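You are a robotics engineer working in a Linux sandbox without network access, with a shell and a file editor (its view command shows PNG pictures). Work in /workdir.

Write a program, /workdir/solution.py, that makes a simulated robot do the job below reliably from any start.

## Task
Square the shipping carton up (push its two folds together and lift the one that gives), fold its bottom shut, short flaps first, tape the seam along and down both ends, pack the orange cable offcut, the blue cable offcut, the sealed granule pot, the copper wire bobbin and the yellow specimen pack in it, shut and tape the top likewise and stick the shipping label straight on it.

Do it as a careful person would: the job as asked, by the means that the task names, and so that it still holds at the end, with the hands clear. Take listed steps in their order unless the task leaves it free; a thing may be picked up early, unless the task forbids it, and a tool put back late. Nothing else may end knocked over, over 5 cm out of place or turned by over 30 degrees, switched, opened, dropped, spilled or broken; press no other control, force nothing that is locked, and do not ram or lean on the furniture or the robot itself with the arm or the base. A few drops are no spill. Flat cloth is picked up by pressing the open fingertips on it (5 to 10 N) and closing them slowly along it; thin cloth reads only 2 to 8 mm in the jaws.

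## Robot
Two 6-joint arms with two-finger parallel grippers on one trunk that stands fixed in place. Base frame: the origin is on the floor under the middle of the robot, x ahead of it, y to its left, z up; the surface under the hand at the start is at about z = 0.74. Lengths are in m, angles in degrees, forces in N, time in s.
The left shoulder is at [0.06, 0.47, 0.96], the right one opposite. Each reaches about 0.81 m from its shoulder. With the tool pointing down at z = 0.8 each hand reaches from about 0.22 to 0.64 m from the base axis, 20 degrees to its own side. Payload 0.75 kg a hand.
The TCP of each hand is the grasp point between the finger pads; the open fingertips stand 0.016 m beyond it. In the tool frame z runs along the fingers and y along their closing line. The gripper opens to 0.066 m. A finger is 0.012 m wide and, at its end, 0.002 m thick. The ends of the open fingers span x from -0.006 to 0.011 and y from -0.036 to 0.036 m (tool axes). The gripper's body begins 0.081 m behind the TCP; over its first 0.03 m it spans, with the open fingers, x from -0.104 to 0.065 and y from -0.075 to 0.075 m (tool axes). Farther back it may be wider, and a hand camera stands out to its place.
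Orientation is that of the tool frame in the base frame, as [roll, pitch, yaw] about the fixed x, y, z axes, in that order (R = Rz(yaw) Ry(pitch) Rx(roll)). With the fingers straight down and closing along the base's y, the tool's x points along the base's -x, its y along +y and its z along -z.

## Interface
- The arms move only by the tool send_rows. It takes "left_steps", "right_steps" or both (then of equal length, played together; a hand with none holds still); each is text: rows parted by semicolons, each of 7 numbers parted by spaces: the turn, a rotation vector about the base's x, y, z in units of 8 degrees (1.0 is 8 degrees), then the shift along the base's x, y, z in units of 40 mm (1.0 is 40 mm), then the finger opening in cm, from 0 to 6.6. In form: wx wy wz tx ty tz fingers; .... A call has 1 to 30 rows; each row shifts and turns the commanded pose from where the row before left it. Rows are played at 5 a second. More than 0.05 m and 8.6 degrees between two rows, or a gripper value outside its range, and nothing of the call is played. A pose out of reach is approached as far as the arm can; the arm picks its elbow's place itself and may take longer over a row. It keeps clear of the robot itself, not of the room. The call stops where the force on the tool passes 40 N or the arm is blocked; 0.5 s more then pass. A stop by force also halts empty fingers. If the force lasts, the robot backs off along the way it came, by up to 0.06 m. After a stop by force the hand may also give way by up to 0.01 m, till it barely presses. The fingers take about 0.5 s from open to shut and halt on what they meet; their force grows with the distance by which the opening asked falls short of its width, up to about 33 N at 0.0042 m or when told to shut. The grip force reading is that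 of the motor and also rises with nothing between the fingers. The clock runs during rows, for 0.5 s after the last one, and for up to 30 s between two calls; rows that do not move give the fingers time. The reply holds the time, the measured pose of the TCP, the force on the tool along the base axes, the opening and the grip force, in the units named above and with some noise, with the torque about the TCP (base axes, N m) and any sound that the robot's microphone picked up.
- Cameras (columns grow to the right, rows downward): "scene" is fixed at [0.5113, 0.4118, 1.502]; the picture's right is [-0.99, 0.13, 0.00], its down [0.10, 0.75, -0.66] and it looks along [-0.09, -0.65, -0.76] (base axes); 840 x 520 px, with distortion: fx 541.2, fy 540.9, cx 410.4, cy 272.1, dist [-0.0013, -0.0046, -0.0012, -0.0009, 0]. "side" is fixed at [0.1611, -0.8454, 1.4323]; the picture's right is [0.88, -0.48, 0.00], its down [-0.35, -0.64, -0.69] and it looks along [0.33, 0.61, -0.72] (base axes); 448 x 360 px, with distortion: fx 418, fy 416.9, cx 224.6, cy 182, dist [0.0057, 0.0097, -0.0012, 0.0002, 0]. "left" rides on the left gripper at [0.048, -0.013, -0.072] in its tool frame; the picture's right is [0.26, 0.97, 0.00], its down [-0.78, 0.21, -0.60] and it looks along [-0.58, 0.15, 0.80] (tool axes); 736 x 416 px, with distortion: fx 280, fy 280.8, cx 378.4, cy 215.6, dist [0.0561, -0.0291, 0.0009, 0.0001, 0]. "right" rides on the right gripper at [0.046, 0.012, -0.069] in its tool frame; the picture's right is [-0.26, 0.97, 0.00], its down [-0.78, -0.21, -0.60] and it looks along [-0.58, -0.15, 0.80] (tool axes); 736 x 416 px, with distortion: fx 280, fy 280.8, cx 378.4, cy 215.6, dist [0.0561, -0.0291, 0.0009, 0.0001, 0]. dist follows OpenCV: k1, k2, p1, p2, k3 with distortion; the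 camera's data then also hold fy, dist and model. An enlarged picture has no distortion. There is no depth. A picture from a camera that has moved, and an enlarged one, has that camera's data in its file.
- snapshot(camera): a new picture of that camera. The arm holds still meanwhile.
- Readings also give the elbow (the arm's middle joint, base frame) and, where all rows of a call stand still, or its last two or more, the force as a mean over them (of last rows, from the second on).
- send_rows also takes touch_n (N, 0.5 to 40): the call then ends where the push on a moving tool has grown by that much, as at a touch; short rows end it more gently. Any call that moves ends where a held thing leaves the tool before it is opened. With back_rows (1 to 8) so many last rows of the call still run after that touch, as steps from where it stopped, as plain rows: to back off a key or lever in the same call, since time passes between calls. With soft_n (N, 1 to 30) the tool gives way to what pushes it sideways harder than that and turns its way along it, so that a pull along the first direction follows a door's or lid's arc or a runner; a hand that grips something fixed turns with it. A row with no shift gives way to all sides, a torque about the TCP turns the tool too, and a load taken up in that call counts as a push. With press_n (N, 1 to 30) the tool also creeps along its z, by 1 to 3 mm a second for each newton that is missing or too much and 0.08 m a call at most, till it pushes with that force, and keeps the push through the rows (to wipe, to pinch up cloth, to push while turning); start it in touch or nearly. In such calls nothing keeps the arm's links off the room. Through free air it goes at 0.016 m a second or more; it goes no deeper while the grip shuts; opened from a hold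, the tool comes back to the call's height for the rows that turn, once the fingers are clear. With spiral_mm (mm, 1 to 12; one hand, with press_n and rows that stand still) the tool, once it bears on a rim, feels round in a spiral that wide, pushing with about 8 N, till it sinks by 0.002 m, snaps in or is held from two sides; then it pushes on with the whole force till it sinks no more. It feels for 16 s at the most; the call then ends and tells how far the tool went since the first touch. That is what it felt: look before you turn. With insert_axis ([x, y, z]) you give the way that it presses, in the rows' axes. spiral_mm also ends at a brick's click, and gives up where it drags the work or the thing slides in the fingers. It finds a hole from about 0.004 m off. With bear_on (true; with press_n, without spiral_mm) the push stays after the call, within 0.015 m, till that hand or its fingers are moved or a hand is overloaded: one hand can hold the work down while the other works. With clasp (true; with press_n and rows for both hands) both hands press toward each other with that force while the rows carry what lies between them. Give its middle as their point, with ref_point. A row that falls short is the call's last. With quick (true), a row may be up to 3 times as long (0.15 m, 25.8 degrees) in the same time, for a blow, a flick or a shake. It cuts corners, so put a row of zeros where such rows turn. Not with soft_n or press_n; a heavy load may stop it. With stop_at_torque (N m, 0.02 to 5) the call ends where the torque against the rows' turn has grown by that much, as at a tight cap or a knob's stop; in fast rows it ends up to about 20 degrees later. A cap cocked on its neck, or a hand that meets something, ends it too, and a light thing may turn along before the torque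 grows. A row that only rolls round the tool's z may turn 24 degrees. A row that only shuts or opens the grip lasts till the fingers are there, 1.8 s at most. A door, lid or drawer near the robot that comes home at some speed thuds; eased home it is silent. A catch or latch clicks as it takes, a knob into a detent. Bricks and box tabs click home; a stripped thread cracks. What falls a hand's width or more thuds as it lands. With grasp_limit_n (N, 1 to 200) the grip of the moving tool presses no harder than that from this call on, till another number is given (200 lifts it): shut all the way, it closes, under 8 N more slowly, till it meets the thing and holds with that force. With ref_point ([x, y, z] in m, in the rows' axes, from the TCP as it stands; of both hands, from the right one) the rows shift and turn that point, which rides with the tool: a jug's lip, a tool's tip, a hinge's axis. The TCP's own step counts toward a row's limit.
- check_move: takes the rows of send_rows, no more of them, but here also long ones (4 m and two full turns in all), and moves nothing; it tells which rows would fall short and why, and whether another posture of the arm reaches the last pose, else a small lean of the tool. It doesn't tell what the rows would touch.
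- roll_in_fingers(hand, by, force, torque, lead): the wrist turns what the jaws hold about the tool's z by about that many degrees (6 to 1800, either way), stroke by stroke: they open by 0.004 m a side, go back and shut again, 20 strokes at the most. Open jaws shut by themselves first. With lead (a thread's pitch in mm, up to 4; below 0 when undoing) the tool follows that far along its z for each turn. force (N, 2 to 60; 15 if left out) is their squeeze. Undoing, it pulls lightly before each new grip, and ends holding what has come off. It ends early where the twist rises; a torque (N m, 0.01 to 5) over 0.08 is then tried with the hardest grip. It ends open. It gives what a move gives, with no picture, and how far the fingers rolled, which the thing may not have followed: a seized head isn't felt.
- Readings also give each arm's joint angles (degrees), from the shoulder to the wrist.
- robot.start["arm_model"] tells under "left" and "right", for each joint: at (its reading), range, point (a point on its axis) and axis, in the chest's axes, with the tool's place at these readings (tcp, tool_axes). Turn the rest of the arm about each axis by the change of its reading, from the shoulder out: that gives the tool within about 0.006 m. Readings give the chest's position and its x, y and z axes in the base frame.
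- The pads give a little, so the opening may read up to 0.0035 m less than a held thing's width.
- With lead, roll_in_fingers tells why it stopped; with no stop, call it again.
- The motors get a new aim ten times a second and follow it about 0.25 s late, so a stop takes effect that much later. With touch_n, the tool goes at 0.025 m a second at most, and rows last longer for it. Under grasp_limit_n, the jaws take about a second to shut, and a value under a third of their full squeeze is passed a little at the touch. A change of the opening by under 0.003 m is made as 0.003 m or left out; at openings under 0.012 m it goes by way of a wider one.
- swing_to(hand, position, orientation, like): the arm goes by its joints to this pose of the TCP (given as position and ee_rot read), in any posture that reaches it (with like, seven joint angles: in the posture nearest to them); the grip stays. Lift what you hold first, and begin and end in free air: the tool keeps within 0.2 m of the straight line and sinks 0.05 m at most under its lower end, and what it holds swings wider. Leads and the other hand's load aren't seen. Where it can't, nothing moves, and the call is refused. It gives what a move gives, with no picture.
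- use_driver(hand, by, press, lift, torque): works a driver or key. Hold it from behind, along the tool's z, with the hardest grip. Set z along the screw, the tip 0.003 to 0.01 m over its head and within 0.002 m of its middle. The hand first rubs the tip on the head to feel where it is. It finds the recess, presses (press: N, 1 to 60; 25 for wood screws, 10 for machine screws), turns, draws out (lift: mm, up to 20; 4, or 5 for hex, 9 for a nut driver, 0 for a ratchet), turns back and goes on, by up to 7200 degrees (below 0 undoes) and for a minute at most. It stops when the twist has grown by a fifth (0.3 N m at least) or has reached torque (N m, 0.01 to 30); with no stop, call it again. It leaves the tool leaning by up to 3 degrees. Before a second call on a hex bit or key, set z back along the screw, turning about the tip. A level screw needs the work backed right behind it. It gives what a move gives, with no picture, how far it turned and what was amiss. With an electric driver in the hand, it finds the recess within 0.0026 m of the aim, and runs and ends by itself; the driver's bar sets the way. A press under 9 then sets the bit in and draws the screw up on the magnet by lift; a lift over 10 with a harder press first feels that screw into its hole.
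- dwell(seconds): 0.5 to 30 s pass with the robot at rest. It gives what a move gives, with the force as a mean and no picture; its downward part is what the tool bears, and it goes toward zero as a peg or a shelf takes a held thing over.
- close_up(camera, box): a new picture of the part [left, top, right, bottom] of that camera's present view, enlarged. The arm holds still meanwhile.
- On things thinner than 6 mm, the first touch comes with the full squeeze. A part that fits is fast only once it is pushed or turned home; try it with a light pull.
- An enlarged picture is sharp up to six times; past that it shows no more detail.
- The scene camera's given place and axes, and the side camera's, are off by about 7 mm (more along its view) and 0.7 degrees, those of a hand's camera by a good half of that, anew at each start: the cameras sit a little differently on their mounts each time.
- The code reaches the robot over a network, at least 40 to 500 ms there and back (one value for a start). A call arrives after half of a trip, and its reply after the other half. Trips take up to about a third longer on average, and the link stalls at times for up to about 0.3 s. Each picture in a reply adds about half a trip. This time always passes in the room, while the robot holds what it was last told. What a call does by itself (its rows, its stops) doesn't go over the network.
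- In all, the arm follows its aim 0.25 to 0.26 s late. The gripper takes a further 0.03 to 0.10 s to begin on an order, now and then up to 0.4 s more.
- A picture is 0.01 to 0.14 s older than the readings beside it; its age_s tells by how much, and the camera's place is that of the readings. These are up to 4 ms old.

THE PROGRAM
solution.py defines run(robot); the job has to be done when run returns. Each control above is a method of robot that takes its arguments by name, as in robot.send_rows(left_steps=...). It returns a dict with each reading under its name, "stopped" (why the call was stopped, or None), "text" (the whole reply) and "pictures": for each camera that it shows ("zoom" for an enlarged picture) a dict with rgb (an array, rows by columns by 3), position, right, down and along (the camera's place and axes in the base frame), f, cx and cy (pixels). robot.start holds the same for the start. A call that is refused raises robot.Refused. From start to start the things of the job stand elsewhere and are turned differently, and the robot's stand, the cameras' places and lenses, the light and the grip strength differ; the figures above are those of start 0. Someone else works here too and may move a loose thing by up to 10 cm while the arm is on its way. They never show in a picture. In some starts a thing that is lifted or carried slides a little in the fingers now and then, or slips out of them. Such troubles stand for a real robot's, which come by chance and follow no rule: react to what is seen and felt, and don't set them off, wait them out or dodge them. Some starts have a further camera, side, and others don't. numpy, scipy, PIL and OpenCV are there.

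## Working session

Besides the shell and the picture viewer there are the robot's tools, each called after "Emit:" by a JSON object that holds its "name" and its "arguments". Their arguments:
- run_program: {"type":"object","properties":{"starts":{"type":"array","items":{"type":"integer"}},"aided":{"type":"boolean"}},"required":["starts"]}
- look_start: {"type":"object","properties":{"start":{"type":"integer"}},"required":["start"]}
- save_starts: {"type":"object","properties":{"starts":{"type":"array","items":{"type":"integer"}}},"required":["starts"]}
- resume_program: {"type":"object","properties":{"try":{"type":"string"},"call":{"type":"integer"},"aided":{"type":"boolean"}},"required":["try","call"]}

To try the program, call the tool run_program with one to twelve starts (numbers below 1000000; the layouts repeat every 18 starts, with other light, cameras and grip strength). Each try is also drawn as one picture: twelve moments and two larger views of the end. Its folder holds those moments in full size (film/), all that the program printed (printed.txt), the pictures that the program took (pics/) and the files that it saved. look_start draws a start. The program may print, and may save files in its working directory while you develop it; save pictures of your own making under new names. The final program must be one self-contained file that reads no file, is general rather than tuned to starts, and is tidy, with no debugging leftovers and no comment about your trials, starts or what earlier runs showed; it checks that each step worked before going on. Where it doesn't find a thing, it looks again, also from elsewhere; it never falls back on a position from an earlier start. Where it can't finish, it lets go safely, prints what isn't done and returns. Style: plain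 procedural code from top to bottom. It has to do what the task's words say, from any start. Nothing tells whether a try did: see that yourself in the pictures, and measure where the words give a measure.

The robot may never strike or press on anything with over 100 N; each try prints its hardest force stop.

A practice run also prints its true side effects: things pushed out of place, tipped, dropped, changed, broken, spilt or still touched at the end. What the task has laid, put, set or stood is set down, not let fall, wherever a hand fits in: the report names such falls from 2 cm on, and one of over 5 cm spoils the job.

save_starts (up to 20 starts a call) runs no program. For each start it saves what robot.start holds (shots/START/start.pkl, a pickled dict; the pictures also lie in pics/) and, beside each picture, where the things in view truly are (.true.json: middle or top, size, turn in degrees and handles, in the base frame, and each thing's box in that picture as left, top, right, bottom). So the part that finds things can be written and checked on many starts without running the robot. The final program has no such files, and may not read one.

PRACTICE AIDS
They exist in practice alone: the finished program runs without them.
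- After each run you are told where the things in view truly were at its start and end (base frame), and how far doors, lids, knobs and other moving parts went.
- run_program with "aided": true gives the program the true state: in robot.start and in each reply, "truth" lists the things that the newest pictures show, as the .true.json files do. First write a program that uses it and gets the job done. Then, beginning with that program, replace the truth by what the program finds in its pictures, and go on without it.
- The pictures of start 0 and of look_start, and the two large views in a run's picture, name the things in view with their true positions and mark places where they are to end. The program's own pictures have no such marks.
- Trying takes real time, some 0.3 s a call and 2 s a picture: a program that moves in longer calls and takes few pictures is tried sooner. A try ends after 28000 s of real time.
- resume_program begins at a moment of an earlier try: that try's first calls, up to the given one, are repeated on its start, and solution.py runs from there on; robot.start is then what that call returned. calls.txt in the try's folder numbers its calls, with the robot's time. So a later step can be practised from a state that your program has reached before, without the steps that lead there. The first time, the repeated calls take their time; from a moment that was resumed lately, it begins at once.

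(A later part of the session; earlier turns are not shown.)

View /tmp/g.png

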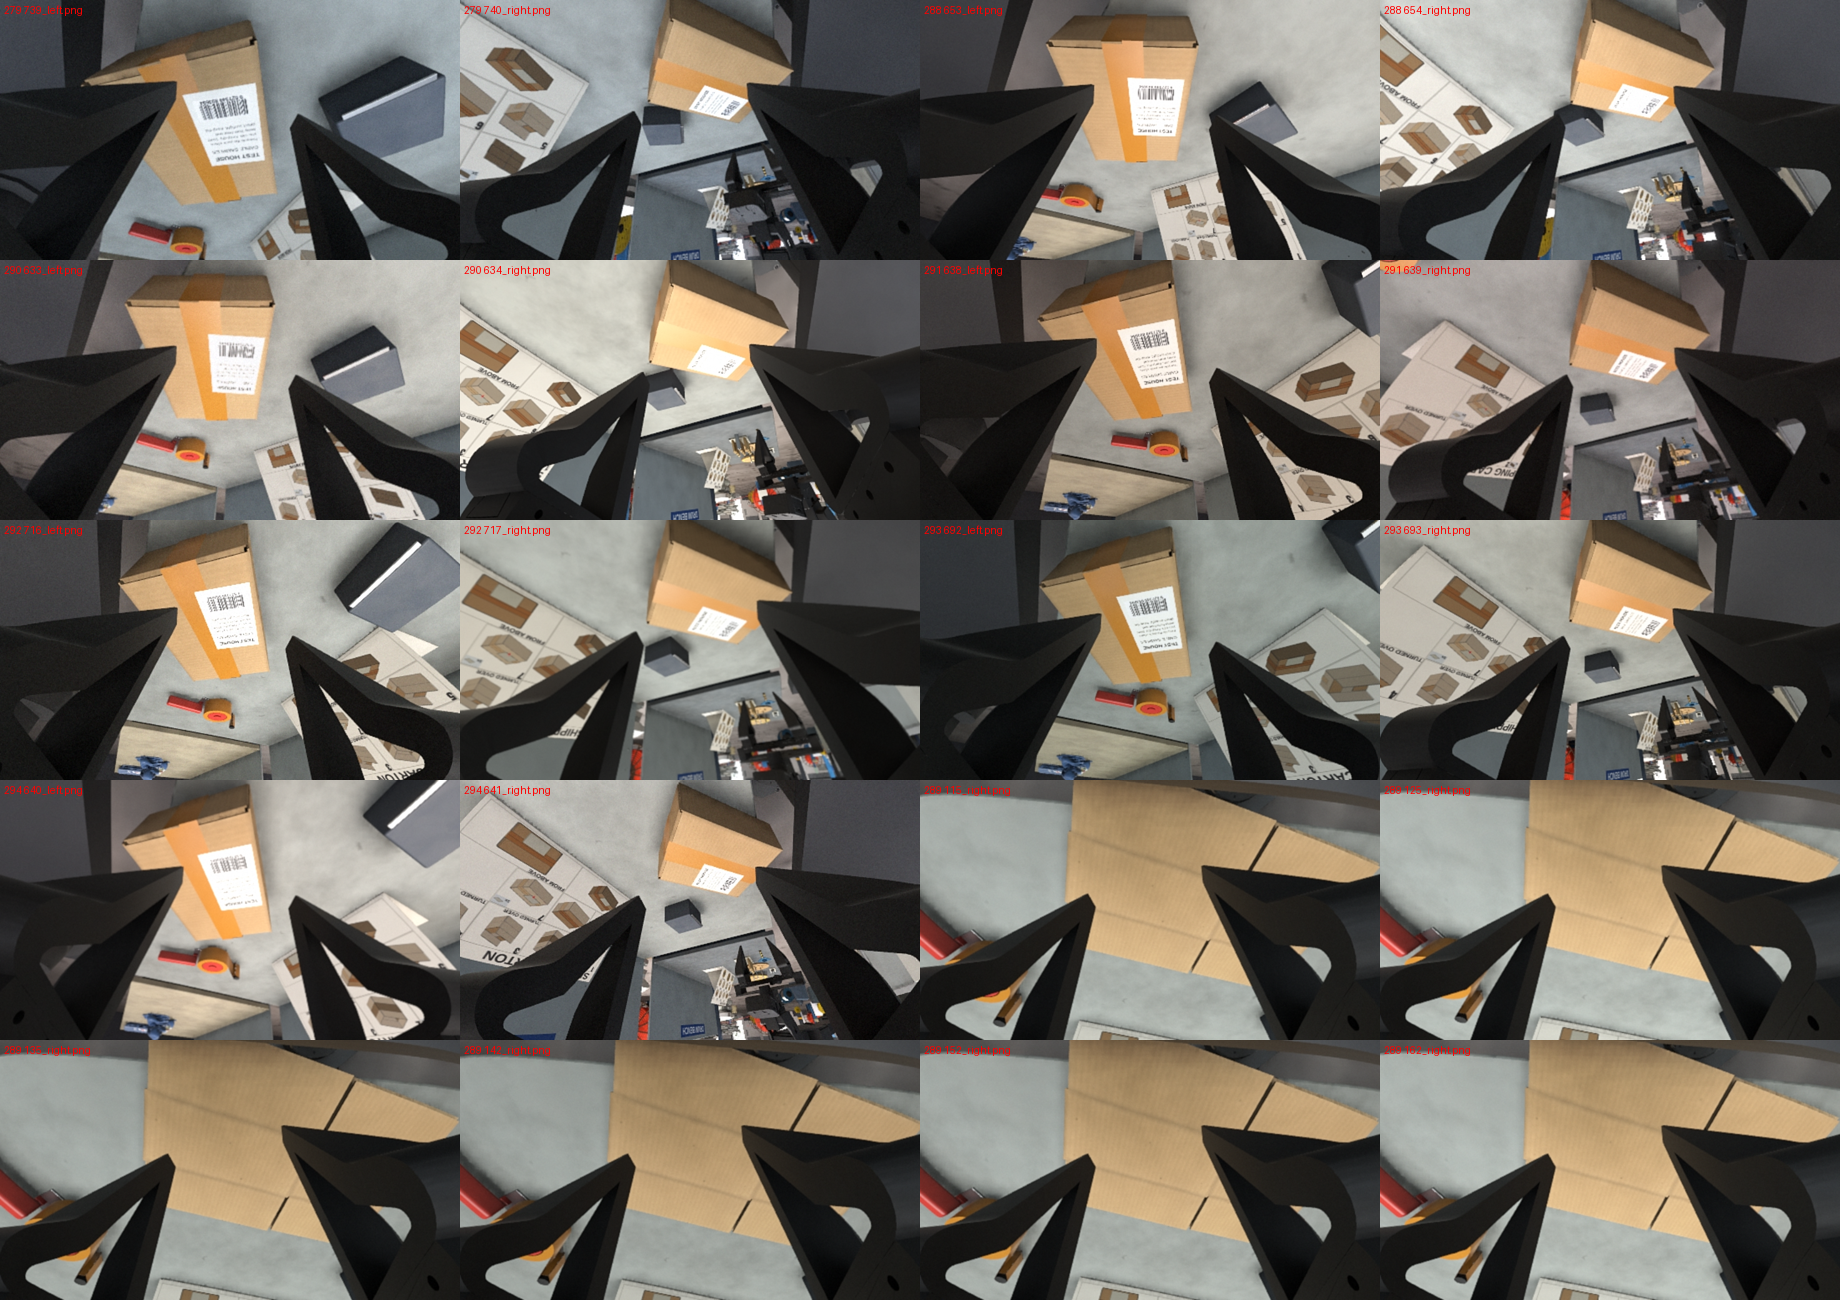

